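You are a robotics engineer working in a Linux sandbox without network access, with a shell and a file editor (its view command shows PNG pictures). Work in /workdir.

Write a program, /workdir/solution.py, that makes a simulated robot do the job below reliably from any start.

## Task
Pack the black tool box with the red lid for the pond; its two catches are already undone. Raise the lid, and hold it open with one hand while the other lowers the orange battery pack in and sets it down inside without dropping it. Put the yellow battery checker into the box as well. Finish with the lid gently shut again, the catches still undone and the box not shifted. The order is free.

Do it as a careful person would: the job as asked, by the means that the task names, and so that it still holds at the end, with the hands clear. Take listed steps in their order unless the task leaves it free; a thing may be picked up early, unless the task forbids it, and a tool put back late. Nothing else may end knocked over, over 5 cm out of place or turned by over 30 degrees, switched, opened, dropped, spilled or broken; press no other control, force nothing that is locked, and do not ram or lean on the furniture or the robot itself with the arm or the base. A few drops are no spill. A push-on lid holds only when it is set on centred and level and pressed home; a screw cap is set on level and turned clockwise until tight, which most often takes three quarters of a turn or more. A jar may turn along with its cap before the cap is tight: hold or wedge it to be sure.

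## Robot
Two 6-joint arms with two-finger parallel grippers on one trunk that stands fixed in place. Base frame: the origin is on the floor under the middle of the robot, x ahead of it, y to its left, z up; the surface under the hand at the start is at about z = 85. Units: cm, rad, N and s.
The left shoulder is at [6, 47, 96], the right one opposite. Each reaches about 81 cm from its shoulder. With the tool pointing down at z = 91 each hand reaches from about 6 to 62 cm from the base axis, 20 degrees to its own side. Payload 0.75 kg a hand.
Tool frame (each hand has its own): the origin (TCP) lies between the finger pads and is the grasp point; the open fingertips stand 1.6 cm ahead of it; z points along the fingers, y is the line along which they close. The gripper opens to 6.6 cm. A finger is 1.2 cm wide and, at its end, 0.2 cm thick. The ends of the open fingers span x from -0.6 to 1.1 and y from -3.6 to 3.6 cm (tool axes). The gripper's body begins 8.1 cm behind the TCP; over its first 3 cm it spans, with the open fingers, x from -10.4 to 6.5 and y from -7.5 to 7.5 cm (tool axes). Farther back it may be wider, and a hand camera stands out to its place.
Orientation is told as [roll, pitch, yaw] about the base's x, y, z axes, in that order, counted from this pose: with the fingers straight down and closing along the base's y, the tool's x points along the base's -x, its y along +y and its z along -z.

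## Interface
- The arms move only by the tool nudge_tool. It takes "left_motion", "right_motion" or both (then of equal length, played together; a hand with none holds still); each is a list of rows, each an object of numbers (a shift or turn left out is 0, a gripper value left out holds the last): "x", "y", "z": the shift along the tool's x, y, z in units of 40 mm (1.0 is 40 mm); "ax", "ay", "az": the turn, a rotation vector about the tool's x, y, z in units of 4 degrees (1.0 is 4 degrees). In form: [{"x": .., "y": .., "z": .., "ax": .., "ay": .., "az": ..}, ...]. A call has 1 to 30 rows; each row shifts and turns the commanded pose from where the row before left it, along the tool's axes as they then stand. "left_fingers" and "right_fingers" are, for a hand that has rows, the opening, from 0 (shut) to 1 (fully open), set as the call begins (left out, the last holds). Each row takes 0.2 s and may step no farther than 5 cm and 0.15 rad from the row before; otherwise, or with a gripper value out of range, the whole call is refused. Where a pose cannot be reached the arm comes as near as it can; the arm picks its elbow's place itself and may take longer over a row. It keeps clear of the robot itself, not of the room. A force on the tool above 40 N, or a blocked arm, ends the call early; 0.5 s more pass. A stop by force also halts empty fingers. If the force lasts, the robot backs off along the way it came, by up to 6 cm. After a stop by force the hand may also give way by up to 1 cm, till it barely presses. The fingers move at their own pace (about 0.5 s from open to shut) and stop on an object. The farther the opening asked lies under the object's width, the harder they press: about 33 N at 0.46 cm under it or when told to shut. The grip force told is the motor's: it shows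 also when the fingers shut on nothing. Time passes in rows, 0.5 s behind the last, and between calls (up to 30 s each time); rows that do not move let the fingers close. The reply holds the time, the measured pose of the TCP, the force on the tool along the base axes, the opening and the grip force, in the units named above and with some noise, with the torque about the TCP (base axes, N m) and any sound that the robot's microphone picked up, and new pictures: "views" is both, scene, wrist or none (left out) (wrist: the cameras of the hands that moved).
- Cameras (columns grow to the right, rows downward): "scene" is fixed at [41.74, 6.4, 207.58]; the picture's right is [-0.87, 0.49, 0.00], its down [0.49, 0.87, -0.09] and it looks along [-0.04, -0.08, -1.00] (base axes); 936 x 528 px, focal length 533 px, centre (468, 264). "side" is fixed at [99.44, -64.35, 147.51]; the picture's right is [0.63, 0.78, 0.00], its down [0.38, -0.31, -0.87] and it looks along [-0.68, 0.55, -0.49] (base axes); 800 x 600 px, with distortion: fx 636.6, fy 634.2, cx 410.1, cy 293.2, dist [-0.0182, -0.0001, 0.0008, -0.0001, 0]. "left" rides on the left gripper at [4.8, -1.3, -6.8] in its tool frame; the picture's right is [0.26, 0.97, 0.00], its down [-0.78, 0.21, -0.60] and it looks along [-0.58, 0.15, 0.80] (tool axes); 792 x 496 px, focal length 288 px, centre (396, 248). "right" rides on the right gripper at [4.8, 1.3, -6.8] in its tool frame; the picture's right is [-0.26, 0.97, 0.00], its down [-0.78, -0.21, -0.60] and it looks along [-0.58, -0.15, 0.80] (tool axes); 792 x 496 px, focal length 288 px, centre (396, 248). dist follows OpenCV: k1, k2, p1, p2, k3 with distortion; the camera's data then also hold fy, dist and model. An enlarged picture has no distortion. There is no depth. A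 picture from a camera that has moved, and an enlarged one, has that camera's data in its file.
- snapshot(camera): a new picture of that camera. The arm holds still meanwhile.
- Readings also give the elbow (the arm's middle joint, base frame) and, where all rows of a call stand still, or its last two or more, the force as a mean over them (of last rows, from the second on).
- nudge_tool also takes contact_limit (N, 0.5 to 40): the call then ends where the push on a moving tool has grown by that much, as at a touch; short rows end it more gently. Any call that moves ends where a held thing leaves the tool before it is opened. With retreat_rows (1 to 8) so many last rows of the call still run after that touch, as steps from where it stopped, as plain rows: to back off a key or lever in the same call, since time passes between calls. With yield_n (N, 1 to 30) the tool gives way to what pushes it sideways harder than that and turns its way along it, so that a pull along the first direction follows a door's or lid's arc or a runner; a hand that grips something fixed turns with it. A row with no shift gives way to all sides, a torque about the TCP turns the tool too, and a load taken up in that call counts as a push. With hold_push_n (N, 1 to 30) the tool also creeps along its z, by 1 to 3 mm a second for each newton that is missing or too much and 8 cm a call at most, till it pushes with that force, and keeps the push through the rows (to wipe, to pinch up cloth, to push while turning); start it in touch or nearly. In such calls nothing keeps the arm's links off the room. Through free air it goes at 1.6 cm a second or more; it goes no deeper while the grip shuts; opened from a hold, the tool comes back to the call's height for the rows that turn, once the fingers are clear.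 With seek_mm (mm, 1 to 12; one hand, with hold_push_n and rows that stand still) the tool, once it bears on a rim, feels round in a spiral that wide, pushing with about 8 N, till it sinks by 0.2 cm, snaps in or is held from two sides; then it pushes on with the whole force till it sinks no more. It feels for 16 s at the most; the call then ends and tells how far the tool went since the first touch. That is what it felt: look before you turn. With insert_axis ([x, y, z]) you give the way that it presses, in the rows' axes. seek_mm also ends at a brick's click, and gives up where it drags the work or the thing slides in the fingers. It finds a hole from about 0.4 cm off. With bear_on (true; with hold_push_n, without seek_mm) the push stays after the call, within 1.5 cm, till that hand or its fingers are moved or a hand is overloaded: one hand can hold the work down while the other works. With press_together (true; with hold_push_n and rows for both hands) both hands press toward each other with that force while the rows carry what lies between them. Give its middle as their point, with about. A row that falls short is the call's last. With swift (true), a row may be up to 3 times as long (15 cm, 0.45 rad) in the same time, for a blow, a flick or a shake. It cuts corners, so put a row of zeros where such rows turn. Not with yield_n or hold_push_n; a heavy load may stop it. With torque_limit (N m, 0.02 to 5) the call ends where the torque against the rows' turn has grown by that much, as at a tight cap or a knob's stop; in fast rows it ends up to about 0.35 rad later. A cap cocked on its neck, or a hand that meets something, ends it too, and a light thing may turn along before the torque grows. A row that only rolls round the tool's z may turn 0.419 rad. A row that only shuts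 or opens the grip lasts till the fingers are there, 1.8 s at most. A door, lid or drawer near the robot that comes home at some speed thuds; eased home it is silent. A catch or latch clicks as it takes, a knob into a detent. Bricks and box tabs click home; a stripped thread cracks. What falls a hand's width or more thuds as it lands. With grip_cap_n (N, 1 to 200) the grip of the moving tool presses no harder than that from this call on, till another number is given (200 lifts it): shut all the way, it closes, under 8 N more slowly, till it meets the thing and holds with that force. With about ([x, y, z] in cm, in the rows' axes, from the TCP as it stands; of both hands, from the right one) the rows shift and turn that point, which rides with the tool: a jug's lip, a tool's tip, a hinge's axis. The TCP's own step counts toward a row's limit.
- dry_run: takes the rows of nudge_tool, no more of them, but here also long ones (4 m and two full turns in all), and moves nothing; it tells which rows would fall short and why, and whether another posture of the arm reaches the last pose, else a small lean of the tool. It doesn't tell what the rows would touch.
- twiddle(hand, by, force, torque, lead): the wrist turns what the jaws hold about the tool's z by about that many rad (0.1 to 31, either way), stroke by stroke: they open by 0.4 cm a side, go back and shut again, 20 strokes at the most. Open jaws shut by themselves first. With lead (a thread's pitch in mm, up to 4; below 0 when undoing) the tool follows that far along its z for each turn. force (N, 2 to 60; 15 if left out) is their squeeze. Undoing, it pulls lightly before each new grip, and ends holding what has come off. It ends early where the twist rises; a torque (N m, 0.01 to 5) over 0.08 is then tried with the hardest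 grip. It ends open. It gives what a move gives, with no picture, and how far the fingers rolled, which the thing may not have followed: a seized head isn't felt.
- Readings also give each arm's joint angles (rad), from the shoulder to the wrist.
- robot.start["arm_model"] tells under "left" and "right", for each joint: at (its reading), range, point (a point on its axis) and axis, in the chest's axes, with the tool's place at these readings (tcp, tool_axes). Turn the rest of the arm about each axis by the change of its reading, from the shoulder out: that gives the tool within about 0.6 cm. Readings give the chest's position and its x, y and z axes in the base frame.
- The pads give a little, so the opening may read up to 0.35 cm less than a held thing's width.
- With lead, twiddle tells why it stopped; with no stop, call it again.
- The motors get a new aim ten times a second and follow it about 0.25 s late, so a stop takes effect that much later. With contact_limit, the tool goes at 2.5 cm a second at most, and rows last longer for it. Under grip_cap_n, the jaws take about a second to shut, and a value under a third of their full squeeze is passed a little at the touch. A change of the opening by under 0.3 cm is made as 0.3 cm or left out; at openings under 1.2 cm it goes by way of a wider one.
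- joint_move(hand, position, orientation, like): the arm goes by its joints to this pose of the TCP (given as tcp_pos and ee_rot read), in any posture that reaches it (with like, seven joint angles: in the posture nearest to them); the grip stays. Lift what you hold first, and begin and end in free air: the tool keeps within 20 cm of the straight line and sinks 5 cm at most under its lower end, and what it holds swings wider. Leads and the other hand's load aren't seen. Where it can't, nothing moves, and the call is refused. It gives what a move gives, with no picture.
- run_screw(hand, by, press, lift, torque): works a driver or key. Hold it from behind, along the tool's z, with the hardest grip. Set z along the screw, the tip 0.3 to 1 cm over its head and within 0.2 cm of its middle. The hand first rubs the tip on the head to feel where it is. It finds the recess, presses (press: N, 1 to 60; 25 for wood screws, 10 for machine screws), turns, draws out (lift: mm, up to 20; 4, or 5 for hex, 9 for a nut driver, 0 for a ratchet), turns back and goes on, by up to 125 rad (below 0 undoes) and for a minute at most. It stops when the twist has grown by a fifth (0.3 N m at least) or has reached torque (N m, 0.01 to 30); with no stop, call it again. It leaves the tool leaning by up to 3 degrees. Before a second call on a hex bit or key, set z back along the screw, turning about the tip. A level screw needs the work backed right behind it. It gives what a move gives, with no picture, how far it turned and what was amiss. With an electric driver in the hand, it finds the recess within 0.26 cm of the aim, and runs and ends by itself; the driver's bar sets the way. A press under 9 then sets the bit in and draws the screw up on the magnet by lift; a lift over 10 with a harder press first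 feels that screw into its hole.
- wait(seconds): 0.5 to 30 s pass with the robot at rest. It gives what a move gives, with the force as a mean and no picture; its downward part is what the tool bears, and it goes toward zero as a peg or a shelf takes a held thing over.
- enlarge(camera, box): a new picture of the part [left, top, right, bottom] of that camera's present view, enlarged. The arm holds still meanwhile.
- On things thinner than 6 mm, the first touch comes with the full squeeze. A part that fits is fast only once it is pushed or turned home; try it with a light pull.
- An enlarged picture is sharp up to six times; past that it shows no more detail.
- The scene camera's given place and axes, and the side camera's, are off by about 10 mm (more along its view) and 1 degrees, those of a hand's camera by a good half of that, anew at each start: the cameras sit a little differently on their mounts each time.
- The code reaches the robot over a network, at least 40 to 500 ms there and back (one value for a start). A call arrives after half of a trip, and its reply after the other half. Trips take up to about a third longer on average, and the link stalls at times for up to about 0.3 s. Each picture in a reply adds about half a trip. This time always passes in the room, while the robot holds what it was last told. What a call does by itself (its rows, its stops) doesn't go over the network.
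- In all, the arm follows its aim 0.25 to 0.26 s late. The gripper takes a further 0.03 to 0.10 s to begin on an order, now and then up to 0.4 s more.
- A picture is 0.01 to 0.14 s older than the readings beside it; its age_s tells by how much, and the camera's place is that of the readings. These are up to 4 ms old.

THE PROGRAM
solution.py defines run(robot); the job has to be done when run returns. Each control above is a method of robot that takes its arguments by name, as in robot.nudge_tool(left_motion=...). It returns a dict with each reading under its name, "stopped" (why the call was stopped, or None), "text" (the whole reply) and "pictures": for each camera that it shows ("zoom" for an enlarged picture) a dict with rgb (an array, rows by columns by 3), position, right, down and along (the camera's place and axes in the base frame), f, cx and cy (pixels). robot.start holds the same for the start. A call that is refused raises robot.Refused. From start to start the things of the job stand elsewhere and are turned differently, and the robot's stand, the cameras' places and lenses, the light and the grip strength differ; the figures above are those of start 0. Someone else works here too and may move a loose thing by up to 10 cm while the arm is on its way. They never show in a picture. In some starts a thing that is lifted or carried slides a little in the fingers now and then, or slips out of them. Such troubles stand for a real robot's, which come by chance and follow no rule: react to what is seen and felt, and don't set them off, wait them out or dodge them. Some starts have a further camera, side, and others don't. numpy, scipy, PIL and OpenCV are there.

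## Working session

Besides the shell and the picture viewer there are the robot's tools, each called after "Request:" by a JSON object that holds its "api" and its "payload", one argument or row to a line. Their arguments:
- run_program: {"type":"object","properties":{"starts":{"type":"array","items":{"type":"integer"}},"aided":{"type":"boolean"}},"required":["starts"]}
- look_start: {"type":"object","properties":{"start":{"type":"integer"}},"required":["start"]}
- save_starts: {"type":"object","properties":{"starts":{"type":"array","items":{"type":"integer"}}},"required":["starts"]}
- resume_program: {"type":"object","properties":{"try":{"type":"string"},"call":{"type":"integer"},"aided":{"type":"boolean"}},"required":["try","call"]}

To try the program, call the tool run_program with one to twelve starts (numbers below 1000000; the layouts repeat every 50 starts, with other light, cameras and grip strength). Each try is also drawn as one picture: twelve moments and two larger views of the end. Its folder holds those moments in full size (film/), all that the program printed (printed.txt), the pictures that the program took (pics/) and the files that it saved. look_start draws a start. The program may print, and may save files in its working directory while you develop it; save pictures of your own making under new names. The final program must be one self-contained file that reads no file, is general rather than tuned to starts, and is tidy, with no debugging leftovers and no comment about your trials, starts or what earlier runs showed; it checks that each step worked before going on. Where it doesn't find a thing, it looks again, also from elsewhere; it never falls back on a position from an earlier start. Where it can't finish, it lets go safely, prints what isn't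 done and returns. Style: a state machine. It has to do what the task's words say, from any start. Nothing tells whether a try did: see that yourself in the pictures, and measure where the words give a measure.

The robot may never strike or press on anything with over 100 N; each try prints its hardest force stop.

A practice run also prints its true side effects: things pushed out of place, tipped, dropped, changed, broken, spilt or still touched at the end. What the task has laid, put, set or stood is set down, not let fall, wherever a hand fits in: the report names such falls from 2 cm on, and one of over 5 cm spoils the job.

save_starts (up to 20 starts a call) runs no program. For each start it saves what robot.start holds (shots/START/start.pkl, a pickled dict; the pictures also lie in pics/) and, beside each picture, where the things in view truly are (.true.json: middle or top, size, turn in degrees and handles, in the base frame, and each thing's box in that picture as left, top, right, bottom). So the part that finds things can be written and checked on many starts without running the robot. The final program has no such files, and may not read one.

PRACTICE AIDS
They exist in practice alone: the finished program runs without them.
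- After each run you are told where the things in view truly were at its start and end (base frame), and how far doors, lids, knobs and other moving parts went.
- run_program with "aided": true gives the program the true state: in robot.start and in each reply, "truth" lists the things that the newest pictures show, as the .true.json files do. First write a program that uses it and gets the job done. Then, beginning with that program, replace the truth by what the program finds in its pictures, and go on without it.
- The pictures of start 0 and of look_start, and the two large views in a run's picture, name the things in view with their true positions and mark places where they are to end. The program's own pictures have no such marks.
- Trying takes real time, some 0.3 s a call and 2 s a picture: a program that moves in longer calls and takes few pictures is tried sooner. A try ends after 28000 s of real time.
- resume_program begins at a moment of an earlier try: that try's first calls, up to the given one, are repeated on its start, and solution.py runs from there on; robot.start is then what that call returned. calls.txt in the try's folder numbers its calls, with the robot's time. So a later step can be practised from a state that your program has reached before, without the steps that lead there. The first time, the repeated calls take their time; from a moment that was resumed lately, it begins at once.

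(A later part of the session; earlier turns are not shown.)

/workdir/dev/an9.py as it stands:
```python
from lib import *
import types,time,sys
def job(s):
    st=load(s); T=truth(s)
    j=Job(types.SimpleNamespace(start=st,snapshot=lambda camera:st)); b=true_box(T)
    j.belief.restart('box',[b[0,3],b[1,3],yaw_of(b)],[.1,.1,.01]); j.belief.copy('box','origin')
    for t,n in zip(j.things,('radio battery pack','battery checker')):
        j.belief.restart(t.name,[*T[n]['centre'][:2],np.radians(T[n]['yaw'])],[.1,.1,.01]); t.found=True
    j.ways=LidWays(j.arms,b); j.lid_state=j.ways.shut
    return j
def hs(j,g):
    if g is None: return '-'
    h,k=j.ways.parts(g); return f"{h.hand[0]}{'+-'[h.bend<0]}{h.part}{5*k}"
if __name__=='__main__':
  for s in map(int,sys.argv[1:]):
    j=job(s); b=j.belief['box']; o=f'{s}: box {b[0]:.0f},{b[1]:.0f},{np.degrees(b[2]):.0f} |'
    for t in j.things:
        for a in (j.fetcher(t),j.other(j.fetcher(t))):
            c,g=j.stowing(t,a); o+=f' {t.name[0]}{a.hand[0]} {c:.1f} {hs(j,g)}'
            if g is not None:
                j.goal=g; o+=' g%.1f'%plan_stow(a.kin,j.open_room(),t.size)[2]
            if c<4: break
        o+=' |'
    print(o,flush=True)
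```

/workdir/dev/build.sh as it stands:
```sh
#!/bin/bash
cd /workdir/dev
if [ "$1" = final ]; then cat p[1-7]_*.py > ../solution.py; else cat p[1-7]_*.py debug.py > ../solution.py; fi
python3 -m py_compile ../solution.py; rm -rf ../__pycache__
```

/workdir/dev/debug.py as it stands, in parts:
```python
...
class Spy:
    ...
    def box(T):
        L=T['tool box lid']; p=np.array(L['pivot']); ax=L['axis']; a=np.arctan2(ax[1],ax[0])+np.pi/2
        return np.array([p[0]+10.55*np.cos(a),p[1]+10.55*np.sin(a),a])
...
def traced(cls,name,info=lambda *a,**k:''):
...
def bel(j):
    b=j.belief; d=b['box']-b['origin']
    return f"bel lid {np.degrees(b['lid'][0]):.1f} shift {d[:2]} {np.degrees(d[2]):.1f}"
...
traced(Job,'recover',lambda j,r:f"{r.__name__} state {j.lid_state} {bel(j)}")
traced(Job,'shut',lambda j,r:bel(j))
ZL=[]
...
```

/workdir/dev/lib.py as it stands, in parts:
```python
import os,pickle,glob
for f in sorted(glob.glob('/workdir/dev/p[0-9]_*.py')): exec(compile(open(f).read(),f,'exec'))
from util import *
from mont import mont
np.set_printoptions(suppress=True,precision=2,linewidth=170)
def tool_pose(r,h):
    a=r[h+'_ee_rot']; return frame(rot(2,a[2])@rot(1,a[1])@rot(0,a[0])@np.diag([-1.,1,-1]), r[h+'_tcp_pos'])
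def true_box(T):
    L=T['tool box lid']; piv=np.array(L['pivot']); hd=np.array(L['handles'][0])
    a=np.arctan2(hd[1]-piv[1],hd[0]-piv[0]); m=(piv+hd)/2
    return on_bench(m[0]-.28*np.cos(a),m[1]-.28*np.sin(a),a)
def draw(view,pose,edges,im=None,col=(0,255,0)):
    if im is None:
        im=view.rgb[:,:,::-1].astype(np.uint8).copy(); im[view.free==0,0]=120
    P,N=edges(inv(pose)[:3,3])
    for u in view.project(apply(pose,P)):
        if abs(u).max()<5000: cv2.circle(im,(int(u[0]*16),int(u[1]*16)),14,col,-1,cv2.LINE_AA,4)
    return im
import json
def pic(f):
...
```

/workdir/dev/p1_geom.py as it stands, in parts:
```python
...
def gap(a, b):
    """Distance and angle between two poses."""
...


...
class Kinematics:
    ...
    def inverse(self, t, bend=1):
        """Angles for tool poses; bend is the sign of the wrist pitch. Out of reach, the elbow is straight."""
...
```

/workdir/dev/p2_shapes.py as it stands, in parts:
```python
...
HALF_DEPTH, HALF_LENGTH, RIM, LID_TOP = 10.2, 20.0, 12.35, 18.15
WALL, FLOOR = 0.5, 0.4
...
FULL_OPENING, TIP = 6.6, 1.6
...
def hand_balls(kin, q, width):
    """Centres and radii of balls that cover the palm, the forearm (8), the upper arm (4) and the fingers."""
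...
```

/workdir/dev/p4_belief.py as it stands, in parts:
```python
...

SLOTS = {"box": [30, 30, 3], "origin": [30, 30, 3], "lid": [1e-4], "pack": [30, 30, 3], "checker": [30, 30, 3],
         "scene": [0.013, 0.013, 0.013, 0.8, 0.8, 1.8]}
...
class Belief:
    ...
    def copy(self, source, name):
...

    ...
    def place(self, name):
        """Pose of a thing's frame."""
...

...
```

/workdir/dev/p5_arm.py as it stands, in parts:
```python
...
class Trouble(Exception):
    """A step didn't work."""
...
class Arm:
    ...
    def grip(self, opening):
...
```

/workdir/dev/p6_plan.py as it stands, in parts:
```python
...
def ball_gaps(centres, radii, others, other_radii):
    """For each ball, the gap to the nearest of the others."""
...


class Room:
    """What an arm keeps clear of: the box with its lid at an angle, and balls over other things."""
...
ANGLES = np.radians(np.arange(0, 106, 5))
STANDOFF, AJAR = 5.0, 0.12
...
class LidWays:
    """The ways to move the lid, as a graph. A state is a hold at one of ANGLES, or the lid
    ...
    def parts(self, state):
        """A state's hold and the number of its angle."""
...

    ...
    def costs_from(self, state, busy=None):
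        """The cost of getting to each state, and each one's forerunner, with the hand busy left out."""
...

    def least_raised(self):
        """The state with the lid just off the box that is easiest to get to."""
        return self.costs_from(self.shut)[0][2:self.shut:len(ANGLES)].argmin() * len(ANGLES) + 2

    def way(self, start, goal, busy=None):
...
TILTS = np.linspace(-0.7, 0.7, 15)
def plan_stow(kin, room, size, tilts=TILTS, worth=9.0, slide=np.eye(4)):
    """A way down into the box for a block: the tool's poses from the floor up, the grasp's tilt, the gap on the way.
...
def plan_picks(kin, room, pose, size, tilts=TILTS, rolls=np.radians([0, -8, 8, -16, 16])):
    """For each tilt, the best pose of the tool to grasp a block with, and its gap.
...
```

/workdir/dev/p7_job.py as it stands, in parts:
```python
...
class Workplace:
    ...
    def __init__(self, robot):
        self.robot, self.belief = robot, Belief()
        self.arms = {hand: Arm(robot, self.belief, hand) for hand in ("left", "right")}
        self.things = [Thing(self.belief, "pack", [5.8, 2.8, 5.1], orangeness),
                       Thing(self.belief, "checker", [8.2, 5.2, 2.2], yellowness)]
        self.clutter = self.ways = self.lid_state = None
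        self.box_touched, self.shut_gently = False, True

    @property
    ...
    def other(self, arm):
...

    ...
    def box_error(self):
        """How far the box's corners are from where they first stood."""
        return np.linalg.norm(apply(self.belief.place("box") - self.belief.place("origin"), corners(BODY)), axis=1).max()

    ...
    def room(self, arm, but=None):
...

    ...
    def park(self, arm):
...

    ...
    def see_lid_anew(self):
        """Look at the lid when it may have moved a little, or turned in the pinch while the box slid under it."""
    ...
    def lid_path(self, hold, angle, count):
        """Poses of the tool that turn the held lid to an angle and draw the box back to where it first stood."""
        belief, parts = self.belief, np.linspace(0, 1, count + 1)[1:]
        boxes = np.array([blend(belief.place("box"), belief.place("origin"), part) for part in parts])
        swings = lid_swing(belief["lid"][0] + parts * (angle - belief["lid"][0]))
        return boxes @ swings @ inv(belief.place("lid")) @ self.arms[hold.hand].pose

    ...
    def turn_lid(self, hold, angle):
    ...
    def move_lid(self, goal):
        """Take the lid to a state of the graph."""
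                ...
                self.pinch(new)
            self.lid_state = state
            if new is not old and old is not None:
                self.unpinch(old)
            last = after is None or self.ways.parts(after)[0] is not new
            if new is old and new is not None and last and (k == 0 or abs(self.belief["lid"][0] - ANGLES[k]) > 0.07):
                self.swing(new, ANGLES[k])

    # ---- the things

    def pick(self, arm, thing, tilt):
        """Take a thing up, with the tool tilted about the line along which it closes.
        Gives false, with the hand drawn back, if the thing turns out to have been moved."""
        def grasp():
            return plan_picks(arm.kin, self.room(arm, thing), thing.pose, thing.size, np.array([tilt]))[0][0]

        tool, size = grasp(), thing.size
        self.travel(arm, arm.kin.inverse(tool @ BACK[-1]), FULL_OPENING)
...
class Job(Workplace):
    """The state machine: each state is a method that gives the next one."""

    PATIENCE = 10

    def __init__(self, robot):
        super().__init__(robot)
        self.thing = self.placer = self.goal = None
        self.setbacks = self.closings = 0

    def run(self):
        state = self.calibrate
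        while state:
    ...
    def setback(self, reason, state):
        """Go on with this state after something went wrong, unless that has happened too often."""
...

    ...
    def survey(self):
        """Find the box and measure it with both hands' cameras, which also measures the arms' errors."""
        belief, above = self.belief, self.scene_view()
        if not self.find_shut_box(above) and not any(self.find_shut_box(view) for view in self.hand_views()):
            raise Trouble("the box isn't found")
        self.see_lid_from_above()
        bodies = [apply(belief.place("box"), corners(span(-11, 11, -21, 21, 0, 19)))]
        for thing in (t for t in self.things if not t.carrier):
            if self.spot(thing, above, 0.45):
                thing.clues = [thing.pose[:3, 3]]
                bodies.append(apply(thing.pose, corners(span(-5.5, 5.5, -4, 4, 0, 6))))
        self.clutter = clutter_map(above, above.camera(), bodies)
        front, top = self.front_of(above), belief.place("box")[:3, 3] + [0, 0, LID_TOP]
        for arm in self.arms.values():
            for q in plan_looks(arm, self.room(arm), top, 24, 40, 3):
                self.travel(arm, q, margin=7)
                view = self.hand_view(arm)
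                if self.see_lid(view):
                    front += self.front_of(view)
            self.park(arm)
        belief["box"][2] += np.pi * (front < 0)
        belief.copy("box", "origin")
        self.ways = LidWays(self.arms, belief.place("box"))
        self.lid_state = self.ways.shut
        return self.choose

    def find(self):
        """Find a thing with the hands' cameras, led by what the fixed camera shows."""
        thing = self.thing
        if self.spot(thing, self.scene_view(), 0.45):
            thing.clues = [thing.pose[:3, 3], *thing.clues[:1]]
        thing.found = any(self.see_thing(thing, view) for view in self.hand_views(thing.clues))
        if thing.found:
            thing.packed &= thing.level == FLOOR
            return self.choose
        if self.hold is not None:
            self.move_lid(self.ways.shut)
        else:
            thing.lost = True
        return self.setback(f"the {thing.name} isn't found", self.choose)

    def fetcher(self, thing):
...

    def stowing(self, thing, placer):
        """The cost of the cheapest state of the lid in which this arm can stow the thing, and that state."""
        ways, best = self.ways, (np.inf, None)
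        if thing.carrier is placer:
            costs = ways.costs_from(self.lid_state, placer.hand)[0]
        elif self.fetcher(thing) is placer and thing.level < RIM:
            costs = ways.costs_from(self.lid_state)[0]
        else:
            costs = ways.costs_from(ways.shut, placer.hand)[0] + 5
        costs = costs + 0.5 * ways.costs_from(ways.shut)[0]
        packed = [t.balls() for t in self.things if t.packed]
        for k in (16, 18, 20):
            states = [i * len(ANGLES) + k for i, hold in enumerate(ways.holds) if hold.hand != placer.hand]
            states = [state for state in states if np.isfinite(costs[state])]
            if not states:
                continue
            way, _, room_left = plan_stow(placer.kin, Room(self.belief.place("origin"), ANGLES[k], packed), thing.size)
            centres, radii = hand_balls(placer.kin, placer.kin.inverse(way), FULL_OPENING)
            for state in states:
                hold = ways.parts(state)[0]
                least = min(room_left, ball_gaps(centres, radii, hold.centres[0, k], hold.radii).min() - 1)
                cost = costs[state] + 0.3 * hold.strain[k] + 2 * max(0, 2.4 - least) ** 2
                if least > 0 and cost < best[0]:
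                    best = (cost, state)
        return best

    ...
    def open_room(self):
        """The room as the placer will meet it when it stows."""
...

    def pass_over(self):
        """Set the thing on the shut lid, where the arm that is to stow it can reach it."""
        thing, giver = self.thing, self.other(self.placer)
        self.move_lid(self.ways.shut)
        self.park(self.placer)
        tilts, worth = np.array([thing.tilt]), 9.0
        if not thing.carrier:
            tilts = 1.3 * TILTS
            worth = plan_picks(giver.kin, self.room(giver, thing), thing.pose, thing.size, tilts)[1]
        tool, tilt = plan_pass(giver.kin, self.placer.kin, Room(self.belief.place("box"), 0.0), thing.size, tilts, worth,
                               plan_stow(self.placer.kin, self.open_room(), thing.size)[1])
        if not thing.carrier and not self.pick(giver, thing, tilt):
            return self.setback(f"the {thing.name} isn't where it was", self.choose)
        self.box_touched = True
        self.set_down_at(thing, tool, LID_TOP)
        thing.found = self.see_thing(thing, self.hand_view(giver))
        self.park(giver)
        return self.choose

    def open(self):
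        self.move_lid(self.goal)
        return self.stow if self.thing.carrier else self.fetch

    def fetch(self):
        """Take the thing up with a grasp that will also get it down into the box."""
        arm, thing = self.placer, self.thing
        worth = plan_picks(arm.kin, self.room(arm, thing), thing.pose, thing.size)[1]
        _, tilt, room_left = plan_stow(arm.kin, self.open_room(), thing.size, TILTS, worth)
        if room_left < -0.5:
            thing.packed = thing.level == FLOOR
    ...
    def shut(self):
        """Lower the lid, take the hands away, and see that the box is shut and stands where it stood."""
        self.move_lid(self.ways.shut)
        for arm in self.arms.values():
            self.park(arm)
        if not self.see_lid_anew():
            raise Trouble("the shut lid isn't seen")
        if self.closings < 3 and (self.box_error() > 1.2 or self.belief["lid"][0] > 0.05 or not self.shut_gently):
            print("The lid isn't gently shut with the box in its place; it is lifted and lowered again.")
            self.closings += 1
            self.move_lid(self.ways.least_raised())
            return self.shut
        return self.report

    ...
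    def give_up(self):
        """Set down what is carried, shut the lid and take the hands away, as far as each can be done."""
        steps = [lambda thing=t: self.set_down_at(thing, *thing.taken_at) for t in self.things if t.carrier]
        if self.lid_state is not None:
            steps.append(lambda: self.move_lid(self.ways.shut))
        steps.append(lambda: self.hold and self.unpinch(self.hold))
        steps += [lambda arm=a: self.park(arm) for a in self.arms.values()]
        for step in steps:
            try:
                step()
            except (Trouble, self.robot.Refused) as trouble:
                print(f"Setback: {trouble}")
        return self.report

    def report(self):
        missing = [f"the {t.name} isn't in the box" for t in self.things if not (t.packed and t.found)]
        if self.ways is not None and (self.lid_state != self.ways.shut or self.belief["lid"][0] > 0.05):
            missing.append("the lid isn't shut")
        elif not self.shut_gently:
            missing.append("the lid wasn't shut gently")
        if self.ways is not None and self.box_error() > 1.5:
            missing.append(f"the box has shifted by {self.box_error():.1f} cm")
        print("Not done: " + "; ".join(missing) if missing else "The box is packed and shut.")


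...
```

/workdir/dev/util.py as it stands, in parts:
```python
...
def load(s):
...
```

View /workdir/dev/a.jpg

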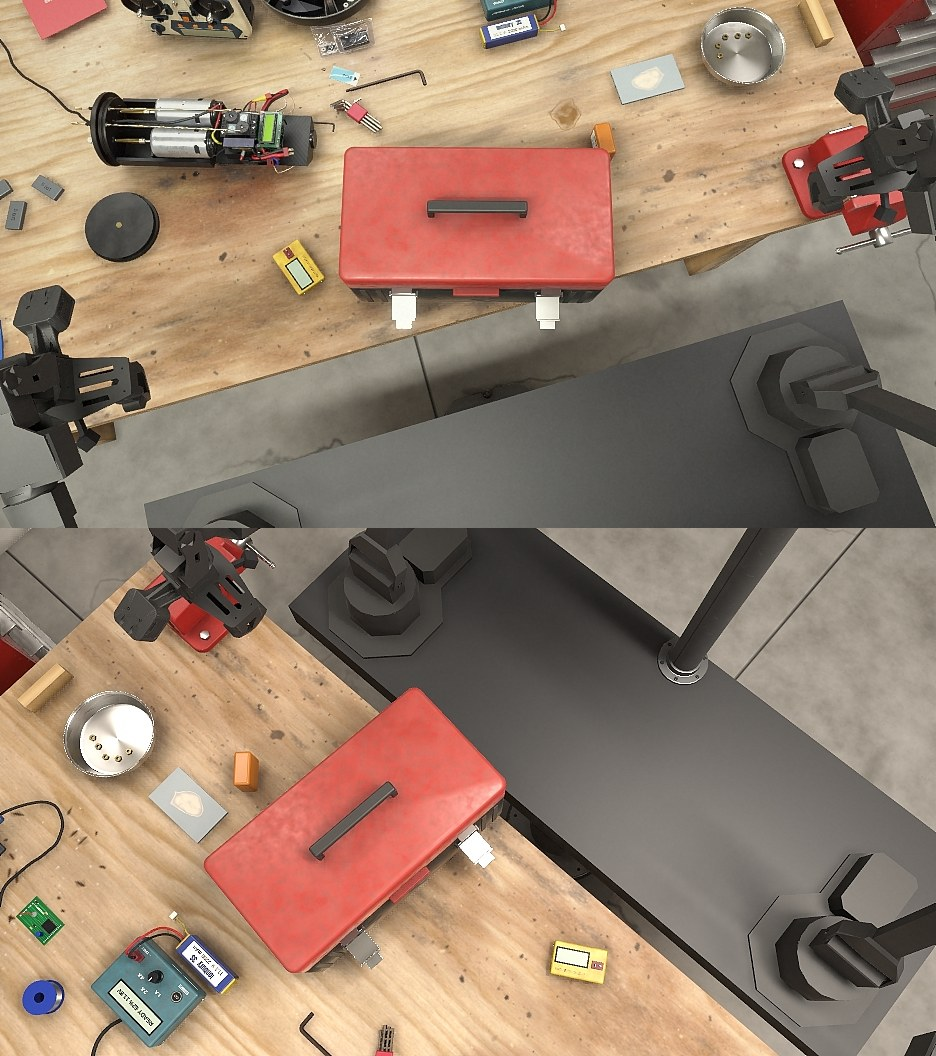

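```bash
cd /workdir/dev && cat > an14.py <<'E'
from an9 import *
j=job(7); t=j.things[0]; a=j.fetcher(t); c,g=j.stowing(t,a); j.goal=g; print(hs(j,g))
costs=j.ways.costs_from(g,a.hand)[0]
print([hs(j,s) for s in np.flatnonzero(np.isfinite(costs)) if s<j.ways.shut], np.isfinite(costs[j.ways.shut]))
for k in (0,2,4,6,8,10,12,14,16):
    j.belief['lid'][0]=ANGLES[k]
    worth=plan_picks(a.kin,j.room(a,t),t.pose,t.size)[1]
    print(5*k,worth.round(1),round(plan_stow(a.kin,j.open_room(),t.size,TILTS,worth)[2],1))
j=job(13)
for h in j.ways.holds:
    print(h.hand[0],'+-'[h.bend<0],h.part,''.join('D' if d else 'o' if o else '.' for o,d in zip(h.ok,h.door)),h.grip[:3,3].round(0))
for k in (10,12,14,16,18,21):
    print(5*k,[(a.hand[0],t.name[0],round(plan_stow(a.kin,Room(j.belief.place('box'),ANGLES[k]),t.size)[2],1)) for a in j.arms.values() for t in j.things])
print(load(13)['arm_model']['left']['range'])
E
python3 an14.py
```

```text
l+front80
['l+front35', 'l+front40', 'l+front45', 'l+front50', 'l+front55', 'l+front60', 'l+front65', 'l+front70', 'l+front75', 'l+front80', 'l+front85', 'l+front90', 'l+front95'] False
0 [-1.9 -1.8 -1.8 -1.3 -1.1 -0.   1.2  1.6  1.5  0.5 -0.8 -1.3 -1.6 -2.1 -2. ] 1.9
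10 [-1.9 -2.  -1.9 -1.8 -1.4 -0.8  1.1  1.5  1.3 -0.4 -1.3 -1.3 -2.  -2.1 -1.7] 1.8
20 [-1.9 -1.8 -1.9 -1.9 -1.5 -1.3  1.1  1.5  1.3 -1.  -1.4 -1.7 -1.7 -2.1 -1.6] 1.8
30 [-2.  -1.8 -2.  -1.6 -2.  -1.4  1.1  0.7  1.3 -1.2 -1.7 -2.1 -1.8 -2.1 -1.8] 1.7
40 [-2.1 -1.8 -2.1 -1.8 -2.1 -1.5  0.5  0.   0.4 -1.8 -2.  -2.  -1.9 -2.1 -2. ] 0.9
50 [-2.1 -2.  -2.1 -2.  -1.8 -1.7 -0.1 -0.5 -0.6 -1.5 -1.9 -2.1 -2.  -2.1 -2.1] 0.4
60 [-2.  -2.1 -2.1 -2.1 -2.1 -2.1 -0.9 -1.2 -1.5 -2.1 -1.9 -2.1 -2.1 -2.1 -2.1] -0.4
70 [-1.9 -2.  -1.9 -2.  -2.  -2.1 -1.2 -1.9 -1.8 -2.1 -2.  -1.9 -2.1 -2.1 -1.9] -0.8
80 [-1.8 -1.8 -1.8 -1.8 -1.6 -1.6 -1.5 -1.9 -1.5 -1.9 -1.5 -1.7 -2.  -2.1 -1.9] -1.0
l + lip DDDDDD................ [12. -0. 13.]
l + lip DDDD.................. [12. -1. 13.]
l - lip DDDD.................. [12. -1. 13.]
l - lip DDD..D................ [12. -0. 13.]
l + lip DD.................... [12. -1. 13.]
l - lip DD.................... [12. -1. 13.]
l - lip DDDDDD................ [12.  0. 13.]
l + lip DDD..D................ [12.  0. 13.]
l + lip DDD...D............... [12.  1. 13.]
l + lip DDD...D............... [12.  1. 13.]
l - lip DDD...D............... [12.  1. 13.]
l - lip DDD...D............... [12.  1. 13.]
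l + side ..........ooDDD....... [ 5. 20. 14.]
l - side ..........ooDDD....... [ 5. 20. 14.]
l + side .........oDDD......... [ 5. 20. 14.]
l + side .......oDDD........... [ 5. 20. 14.]
l + side ............ooDD...... [ 2. 20. 14.]
l - side .........oDDD......... [ 5. 20. 14.]
l + front .......DDDDDDDD....... [10. 15. 14.]
l + front .......ooDDDDDD....... [10. 16. 14.]
l - front .......ooDDDDDD....... [10. 16. 14.]
l - front .......DDDDDDDD....... [10. 15. 14.]
l - front ........ooDDDDDD...... [10. 16. 13.]
l - front ........ooDDDDDD...... [10. 16. 13.]
r + bar DDDDDDDDDDDDDDDDDDDDDD [ 0.  0. 21.]
r + bar DDDDDDDDDDDDDDDDDDDDDD [ 0.  1. 21.]
r + bar DDDDDDDDDDDDDDDDDDDDDD [ 0.  2. 21.]
r + bar DDDDDDDDDDDDDDDDDDDDDD [ 0.  0. 21.]
r + bar DDDDDDDDDDDDDDDDDDDDDD [ 0.  1. 21.]
r + bar DDDDDDDDDDDDDDDDDDDDDD [-0.  0. 21.]
r + bar DDDDDDDDDDDDDDDDDDDDDD [ 0. -0. 21.]
r + bar DDDDDDDDDDDDDDDDDDDDDo [-0. -0. 21.]
r + bar DDDDDDDDDDDDDDDDDDDoo. [-0. -1. 21.]
r + bar DDDDDDDDDDDDDDDDDDDo.. [-0. -0. 21.]
r + bar DDDDDDDDDDDDDDDDDDo... [-0. -1. 21.]
r + bar DDDDDDDDDDDDDDDDDDo... [-0. -0. 21.]
r + lip ........oooDDDDDDDDDDD [12.  3. 13.]
r + lip .........oooDDDDDDDDDD [12.  2. 13.]
r + lip ............oooDDDDDDD [12.  2. 13.]
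r + lip ............oooDDDDDDD [12.  1. 13.]
r + lip ...............oooDDDD [12.  1. 13.]
r - lip ..............ooDDDDDD [12.  3. 13.]
r + lip ...................ooD [12. -0. 13.]
50 [('l', 'p', np.float64(-0.7)), ('l', 'c', np.float64(-1.3)), ('r', 'p', np.float64(-0.9)), ('r', 'c', np.float64(-1.2))]
60 [('l', 'p', np.float64(-0.9)), ('l', 'c', np.float64(0.1)), ('r', 'p', np.float64(-1.0)), ('r', 'c', np.float64(-0.8))]
70 [('l', 'p', np.float64(-1.0)), ('l', 'c', np.float64(-1.3)), ('r', 'p', np.float64(-0.5)), ('r', 'c', np.float64(-0.5))]
80 [('l', 'p', np.float64(-1.0)), ('l', 'c', np.float64(-1.3)), ('r', 'p', np.float64(0.1)), ('r', 'c', np.float64(-0.2))]
90 [('l', 'p', np.float64(-1.0)), ('l', 'c', np.float64(-1.3)), ('r', 'p', np.float64(0.8)), ('r', 'c', np.float64(0.5))]
105 [('l', 'p', np.float64(-1.0)), ('l', 'c', np.float64(-1.3)), ('r', 'p', np.float64(1.6)), ('r', 'c', np.float64(1.4))]
[[-3.05433, 3.05433], [-1.81514, 1.22173], [0.0, 0.0], [0.03491, 3.10669], [-3.05433, 3.05433], [-1.8326, 2.19911], [-3.05433, 3.05433]]
```

```bash
cd /workdir/dev && cp p7_job.py p7_job.bak && cp p6_plan.py p6_plan.bak && python3 - <<'E'
import re
s=open('p7_job.py').read()
def rep(a,b,cnt=1):
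    global s
    assert s.count(a)>=1,a
    if cnt==1: assert s.count(a)==1,(s.count(a),a)
    s=s.replace(a,b)
s=s.replace('"origin"','"station"')
rep('''        self.box_touched, self.shut_gently = False, True
''','''        self.box_touched, self.shut_gently, self.aside = False, True, 0.0
''')
rep('''        """How far the box's corners are from where they first stood."""
''','''        """How far the box's corners are from its station: where it first stood, unless it was drawn aside."""
''')
rep('''draw the box back to where it first stood."""''','''draw the box to its station."""''')
rep('''    # ---- the things
''','''    def map_lid(self):
        """Work out the ways to move the lid of the shut box at its station."""
        self.ways = LidWays(self.arms, self.belief.place("station"))
        self.lid_state = self.ways.shut

    def draw_box(self, by):
        """Draw the box to the left or right by its lid, just raised, and leave it there shut."""
        self.move_lid(self.ways.least_raised(self.lid_state))
        count = int(abs(by) / 2.5) + 1
        for _ in range(count):
            for name in ["station"] + [t.name for t in self.things if t.level == FLOOR]:
                self.belief[name][1] += by / count
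            self.aside = round(self.aside + by / count, 3)
            self.turn_lid(self.hold, AJAR)
        self.move_lid(self.ways.shut)
        self.map_lid()

    # ---- the things
''')
rep('''        self.ways = LidWays(self.arms, belief.place("box"))
        self.lid_state = self.ways.shut
        return self.choose
''','''        self.map_lid()
        return self.choose
''')
rep('''        self.setbacks = self.closings = 0
''','''        self.setbacks = self.closings = 0
        self.room_sought = False
''')
a=s.index('    def stowing(self, thing, placer):'); b=s.index('    def pass_over(self):')
s=s[:a]+'''    def room_at(self, state, thing):
        """The room in which a thing is to be handled, with the lid in this state."""
        hold, k = self.ways.parts(state)
        balls = [t.balls() for t in self.things if t.found and t is not thing]
        balls += [(hold.centres[0, k], hold.radii)] if hold else []
        return Room(self.belief.place("station"), ANGLES[k], balls, self.clutter)

    def stowing(self, thing, placer):
        """The cost of the cheapest state of the lid in which this arm can stow the thing, and that state."""
        ways, fetcher, best, taking = self.ways, self.fetcher(thing), (np.inf, None), 9.0
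        if thing.carrier is placer:
            costs = ways.costs_from(self.lid_state, placer.hand)[0]
        elif fetcher is placer and thing.level < RIM:
            costs = ways.costs_from(self.lid_state)[0]
        else:
            costs = ways.costs_from(ways.shut, placer.hand)[0] + 5
        costs = costs + 0.5 * ways.costs_from(ways.shut)[0]
        if not thing.carrier and thing.level == 0:
            taking = plan_picks(fetcher.kin, self.room_at(ways.shut, thing), thing.pose, thing.size)[1].max() + 1
        packed = [t.balls() for t in self.things if t.packed]
        for k in (16, 18, 20):
            states = [i * len(ANGLES) + k for i, hold in enumerate(ways.holds) if hold.hand != placer.hand]
            states = [state for state in states if np.isfinite(costs[state])]
            if not states:
                continue
            way, _, room_left = plan_stow(placer.kin, Room(self.belief.place("station"), ANGLES[k], packed), thing.size)
            centres, radii = hand_balls(placer.kin, placer.kin.inverse(way), FULL_OPENING)
            for state in states:
                hold = ways.parts(state)[0]
                least = min(taking, room_left, ball_gaps(centres, radii, hold.centres[0, k], hold.radii).min() - 1)
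                cost = costs[state] + 0.3 * hold.strain[k] + 2 * max(0, 2.4 - least) ** 2
                if least > 0 and cost < best[0]:
                    best = (cost, state)
        return best

    def plan_for(self, thing):
        """The cost of stowing a thing, the arm that is to do it, and the lid's state meanwhile."""
        placer = self.fetcher(thing)
        cost, goal = self.stowing(thing, placer)
        if cost > 5 and (rival := self.stowing(thing, self.other(placer)))[0] < cost:
            (cost, goal), placer = rival, self.other(placer)
        return cost, placer, goal

    def unpacked(self):
        return [t for t in self.things if not t.packed and not t.lost]

    def choose(self):
        """Settle which thing comes next, which arm stows it and how the other holds the lid."""
        self.thing = next((t for t in self.things if not t.found and not t.lost), None)
        if self.thing:
            return self.find
        if not self.unpacked():
            return self.shut
        under_way, plans = [t for t in self.unpacked() if t.carrier or t.level > RIM], []
        for thing in under_way[:1] or self.unpacked():
            cost, placer, goal = self.plan_for(thing)
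            if cost > self.DEAR and not under_way and not self.room_sought:
                return self.make_room
            at_hand = placer is self.fetcher(thing) or (thing.level > RIM and not thing.carrier)
            plans.append((at_hand, cost, len(plans), thing, placer, goal))
        at_hand, _, _, self.thing, self.placer, self.goal = min(plans)
        if self.goal is None and self.thing.carrier:
            return self.put_back
        if self.goal is None:
            self.thing.lost = True
            return self.setback(f"no way to stow the {self.thing.name}", self.choose)
        if not at_hand:
            return self.pass_over
        return self.fetch if self.thing.level > RIM and not self.thing.carrier else self.open

    def make_room(self):
        """Draw the box aside for the time being, if the arms can work at it much better there."""
        def cost_with(by):
            job = copy.copy(self)
            job.belief = copy.deepcopy(self.belief)
            job.belief["station"][1] += by
            job.map_lid()
            return sum(min(job.plan_for(thing)[0], 2 * self.DEAR) for thing in self.unpacked()) + 0.6 * abs(by)

        self.room_sought = True
        by = min((0, -4, 4, -6.5, 6.5), key=cost_with)
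        if by:
            self.draw_box(by)
        return self.choose

'''+s[b:]
rep('''    PATIENCE = 10
''','''    PATIENCE, DEAR = 10, 16
''')
rep('''                               plan_stow(self.placer.kin, self.open_room(), thing.size)[1])''',
'''                               plan_stow(self.placer.kin, self.room_at(self.goal, thing), thing.size)[1])''')
rep('''    def open(self):
        self.move_lid(self.goal)
        return self.stow if self.thing.carrier else self.fetch

    def fetch(self):
        """Take the thing up with a grasp that will also get it down into the box."""
        arm, thing = self.placer, self.thing
        worth = plan_picks(arm.kin, self.room(arm, thing), thing.pose, thing.size)[1]
        _, tilt, room_left = plan_stow(arm.kin, self.open_room(), thing.size, TILTS, worth)
        if room_left < -0.5:''','''    def grasping(self, room):
        """The tilt of a grasp that takes the thing up in this room and also gets it down into the box, and its gap."""
        kin, thing = self.placer.kin, self.thing
        worth = plan_picks(kin, room, thing.pose, thing.size)[1]
        return plan_stow(kin, self.room_at(self.goal, thing), thing.size, TILTS, worth)[1:]

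    def open(self):
        """Raise the lid; as little as can be at first, if it would hang over the thing that is to be taken up."""
        thing, state = self.thing, self.goal
        if not thing.carrier and (room_left := self.grasping(self.room_at(state, thing))[1]) < 1.4:
            lower = self.ways.lowest_below(state, self.placer.hand)
            if self.grasping(self.room_at(lower, thing))[1] > room_left + 0.4:
                state = lower
        self.move_lid(state)
        return self.stow if thing.carrier else self.fetch

    def fetch(self):
        arm, thing = self.placer, self.thing
        tilt, room_left = self.grasping(self.room(arm, thing))
        if room_left < -0.5:''')
rep('''        self.move_lid(self.ways.shut)
        for arm in self.arms.values():
            self.park(arm)
        if not self.see_lid_anew():
            raise Trouble("the shut lid isn't seen")''','''        if self.aside:
            self.draw_box(-self.aside)
        self.move_lid(self.ways.shut)
        for arm in self.arms.values():
            self.park(arm)
        if not self.see_lid_anew():
            raise Trouble("the shut lid isn't seen")''')
rep('self.move_lid(self.ways.least_raised())','self.move_lid(self.ways.least_raised(self.lid_state))')
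rep('''        if self.lid_state is not None:
            steps.append(lambda: self.move_lid(self.ways.shut))
''','''        if self.lid_state is not None:
            steps.append(lambda: self.aside and self.draw_box(-self.aside))
            steps.append(lambda: self.move_lid(self.ways.shut))
''')
rep('''        if self.ways is not None and self.box_error() > 1.5:
            missing.append(f"the box has shifted by {self.box_error():.1f} cm")''','''        if self.ways is not None and (self.aside or self.box_error() > 1.5):
            missing.append("the box has shifted")''')
open('p7_job.py','w').write(s)
s=open('p6_plan.py').read()
rep('''    def least_raised(self):
        """The state with the lid just off the box that is easiest to get to."""
        return self.costs_from(self.shut)[0][2:self.shut:len(ANGLES)].argmin() * len(ANGLES) + 2
''','''    def least_raised(self, start):
        """The state with the lid just off the box that lies best on the way from start to the shut lid."""
        costs = self.costs_from(start)[0] + self.costs_from(self.shut)[0]
        return costs[2:self.shut:len(ANGLES)].argmin() * len(ANGLES) + 2

    def lowest_below(self, goal, busy):
        """The state with the lowest lid from which the goal can be reached without the hand busy."""
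        costs = self.costs_from(goal, busy)[0]
        if np.isfinite(costs[self.shut]):
            return self.shut
        return min(np.flatnonzero(np.isfinite(costs)), key=lambda state: (self.parts(state)[1], costs[state]))
''')
open('p6_plan.py','w').write(s)
for f in ('p4_belief.py','debug.py','an9.py'):
    t=open(f).read().replace('"origin"','"station"').replace("'origin'","'station'"); open(f,'w').write(t)
E
cat lib.py | head -30; cat > an15.py <<'E'
from an9 import *
import time
for s in map(int,sys.argv[1:]):
    t0=time.time(); j=job(s); t1=time.time(); o=f'{s}:'
    for t in j.things:
        c,a,g=j.plan_for(t); o+=f' {t.name[0]} {a.hand[0]} {c:.1f} {hs(j,g)}'
        if g is not None and a is j.fetcher(t):
            j.thing,j.placer,j.goal=t,a,g; v=j.grasping(j.room_at(g,t))[1]; o+=f' v{v:.1f}'
            if v<1.4: l=j.ways.lowest_below(g,a.hand); o+=f' low {hs(j,l) if l<j.ways.shut else "shut"} {j.grasping(j.room_at(l,t))[1]:.1f}'
        o+=' |'
    print(o,f'{t1-t0:.0f}s {time.time()-t1:.0f}s',flush=True)
E
./build.sh; (python3 an15.py 7 9 13 17 25 36 > o1.txt 2>&1 & python3 an15.py 2 3 34 39 21 30 >o2.txt 2>&1; wait; cat o1.txt o2.txt)
```

```text
import os,pickle,glob
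for f in sorted(glob.glob('/workdir/dev/p[0-9]_*.py')): exec(compile(open(f).read(),f,'exec'))
from util import *
from mont import mont
np.set_printoptions(suppress=True,precision=2,linewidth=170)
def tool_pose(r,h):
    a=r[h+'_ee_rot']; return frame(rot(2,a[2])@rot(1,a[1])@rot(0,a[0])@np.diag([-1.,1,-1]), r[h+'_tcp_pos'])
def true_box(T):
    L=T['tool box lid']; piv=np.array(L['pivot']); hd=np.array(L['handles'][0])
    a=np.arctan2(hd[1]-piv[1],hd[0]-piv[0]); m=(piv+hd)/2
    return on_bench(m[0]-.28*np.cos(a),m[1]-.28*np.sin(a),a)
def draw(view,pose,edges,im=None,col=(0,255,0)):
    if im is None:
        im=view.rgb[:,:,::-1].astype(np.uint8).copy(); im[view.free==0,0]=120
    P,N=edges(inv(pose)[:3,3])
    for u in view.project(apply(pose,P)):
        if abs(u).max()<5000: cv2.circle(im,(int(u[0]*16),int(u[1]*16)),14,col,-1,cv2.LINE_AA,4)
    return im
import json
def pic(f):
    J=json.load(open(f.replace('.png','.json'))); J=J.get('camera_data',J)
    return dict(J,rgb=cv2.imread(f)[:,:,::-1].copy())
7: p r 3.6 l+front80 v-1.0 low l+front35 1.4 | c l 3.7 r+side80 v2.4 | 1s 9s
9: p r 3.1 l-bar80 v3.3 | c r 8.1 l-bar80 | 1s 5s
13: p r inf - | c l inf - | 1s 3s
17: p r 2.4 l+bar80 v3.2 | c r 7.4 l+bar80 | 1s 7s
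25: p l 6.1 r+bar80 | c l 1.1 r+bar80 v2.6 | 1s 6s
36: p r 3.3 l+side80 v2.0 | c l 3.5 r+front80 v2.1 | 1s 6s
2: p r 3.4 l+side80 v3.4 | c l 3.8 r+front80 v2.6 | 1s 6s
3: p r 1.2 l+bar80 v2.4 | c l 1.1 r+bar100 v2.3 | 1s 6s
34: p r 2.6 l+bar80 v1.4 | c l 1.6 r+bar100 v1.5 | 1s 6s
39: p r 3.9 l+side80 v3.1 | c l 3.9 r+side80 v2.6 | 1s 7s
21: p r 5.4 l+side80 v0.8 low l+side35 0.8 | c l 3.8 r+front80 v2.7 | 1s 7s
30: p r 3.6 l+side80 v3.3 | c l 4.0 r+front80 v2.4 | 1s 7s
```

```bash
cd /workdir/dev && sed -i 's/PATIENCE, DEAR = 10, 16/PATIENCE, DEAR = 10, 11/' p7_job.py && python3 - <<'E'
s=open('debug.py').read()
s=s.replace("traced(Job,'shut'","traced(Workplace,'draw_box',lambda j,r,by:f\"{by} {bel(j)}\")\ntraced(Job,'shut'")
open('debug.py','w').write(s)
E
./build.sh; cat > an16.py <<'E'
from an9 import *
j=job(13)
for by in (0,-4,4,6.5):
    k=copy.copy(j); k.belief=copy.deepcopy(j.belief); k.belief['station'][1]+=by; k.map_lid()
    print(by,[(round(c,1),a.hand,hs(k,g)) for c,a,g in (k.plan_for(t) for t in k.things)])
E
python3 an16.py
```

```text
0 [(inf, 'right', '-'), (inf, 'left', '-')]
-4 [(inf, 'right', '-'), (inf, 'left', '-')]
4 [(np.float64(6.6), 'left', 'r+bar80'), (np.float64(1.9), 'left', 'r+bar80')]
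6.5 [(np.float64(6.1), 'left', 'r+bar80'), (np.float64(1.5), 'left', 'r+bar100')]
```

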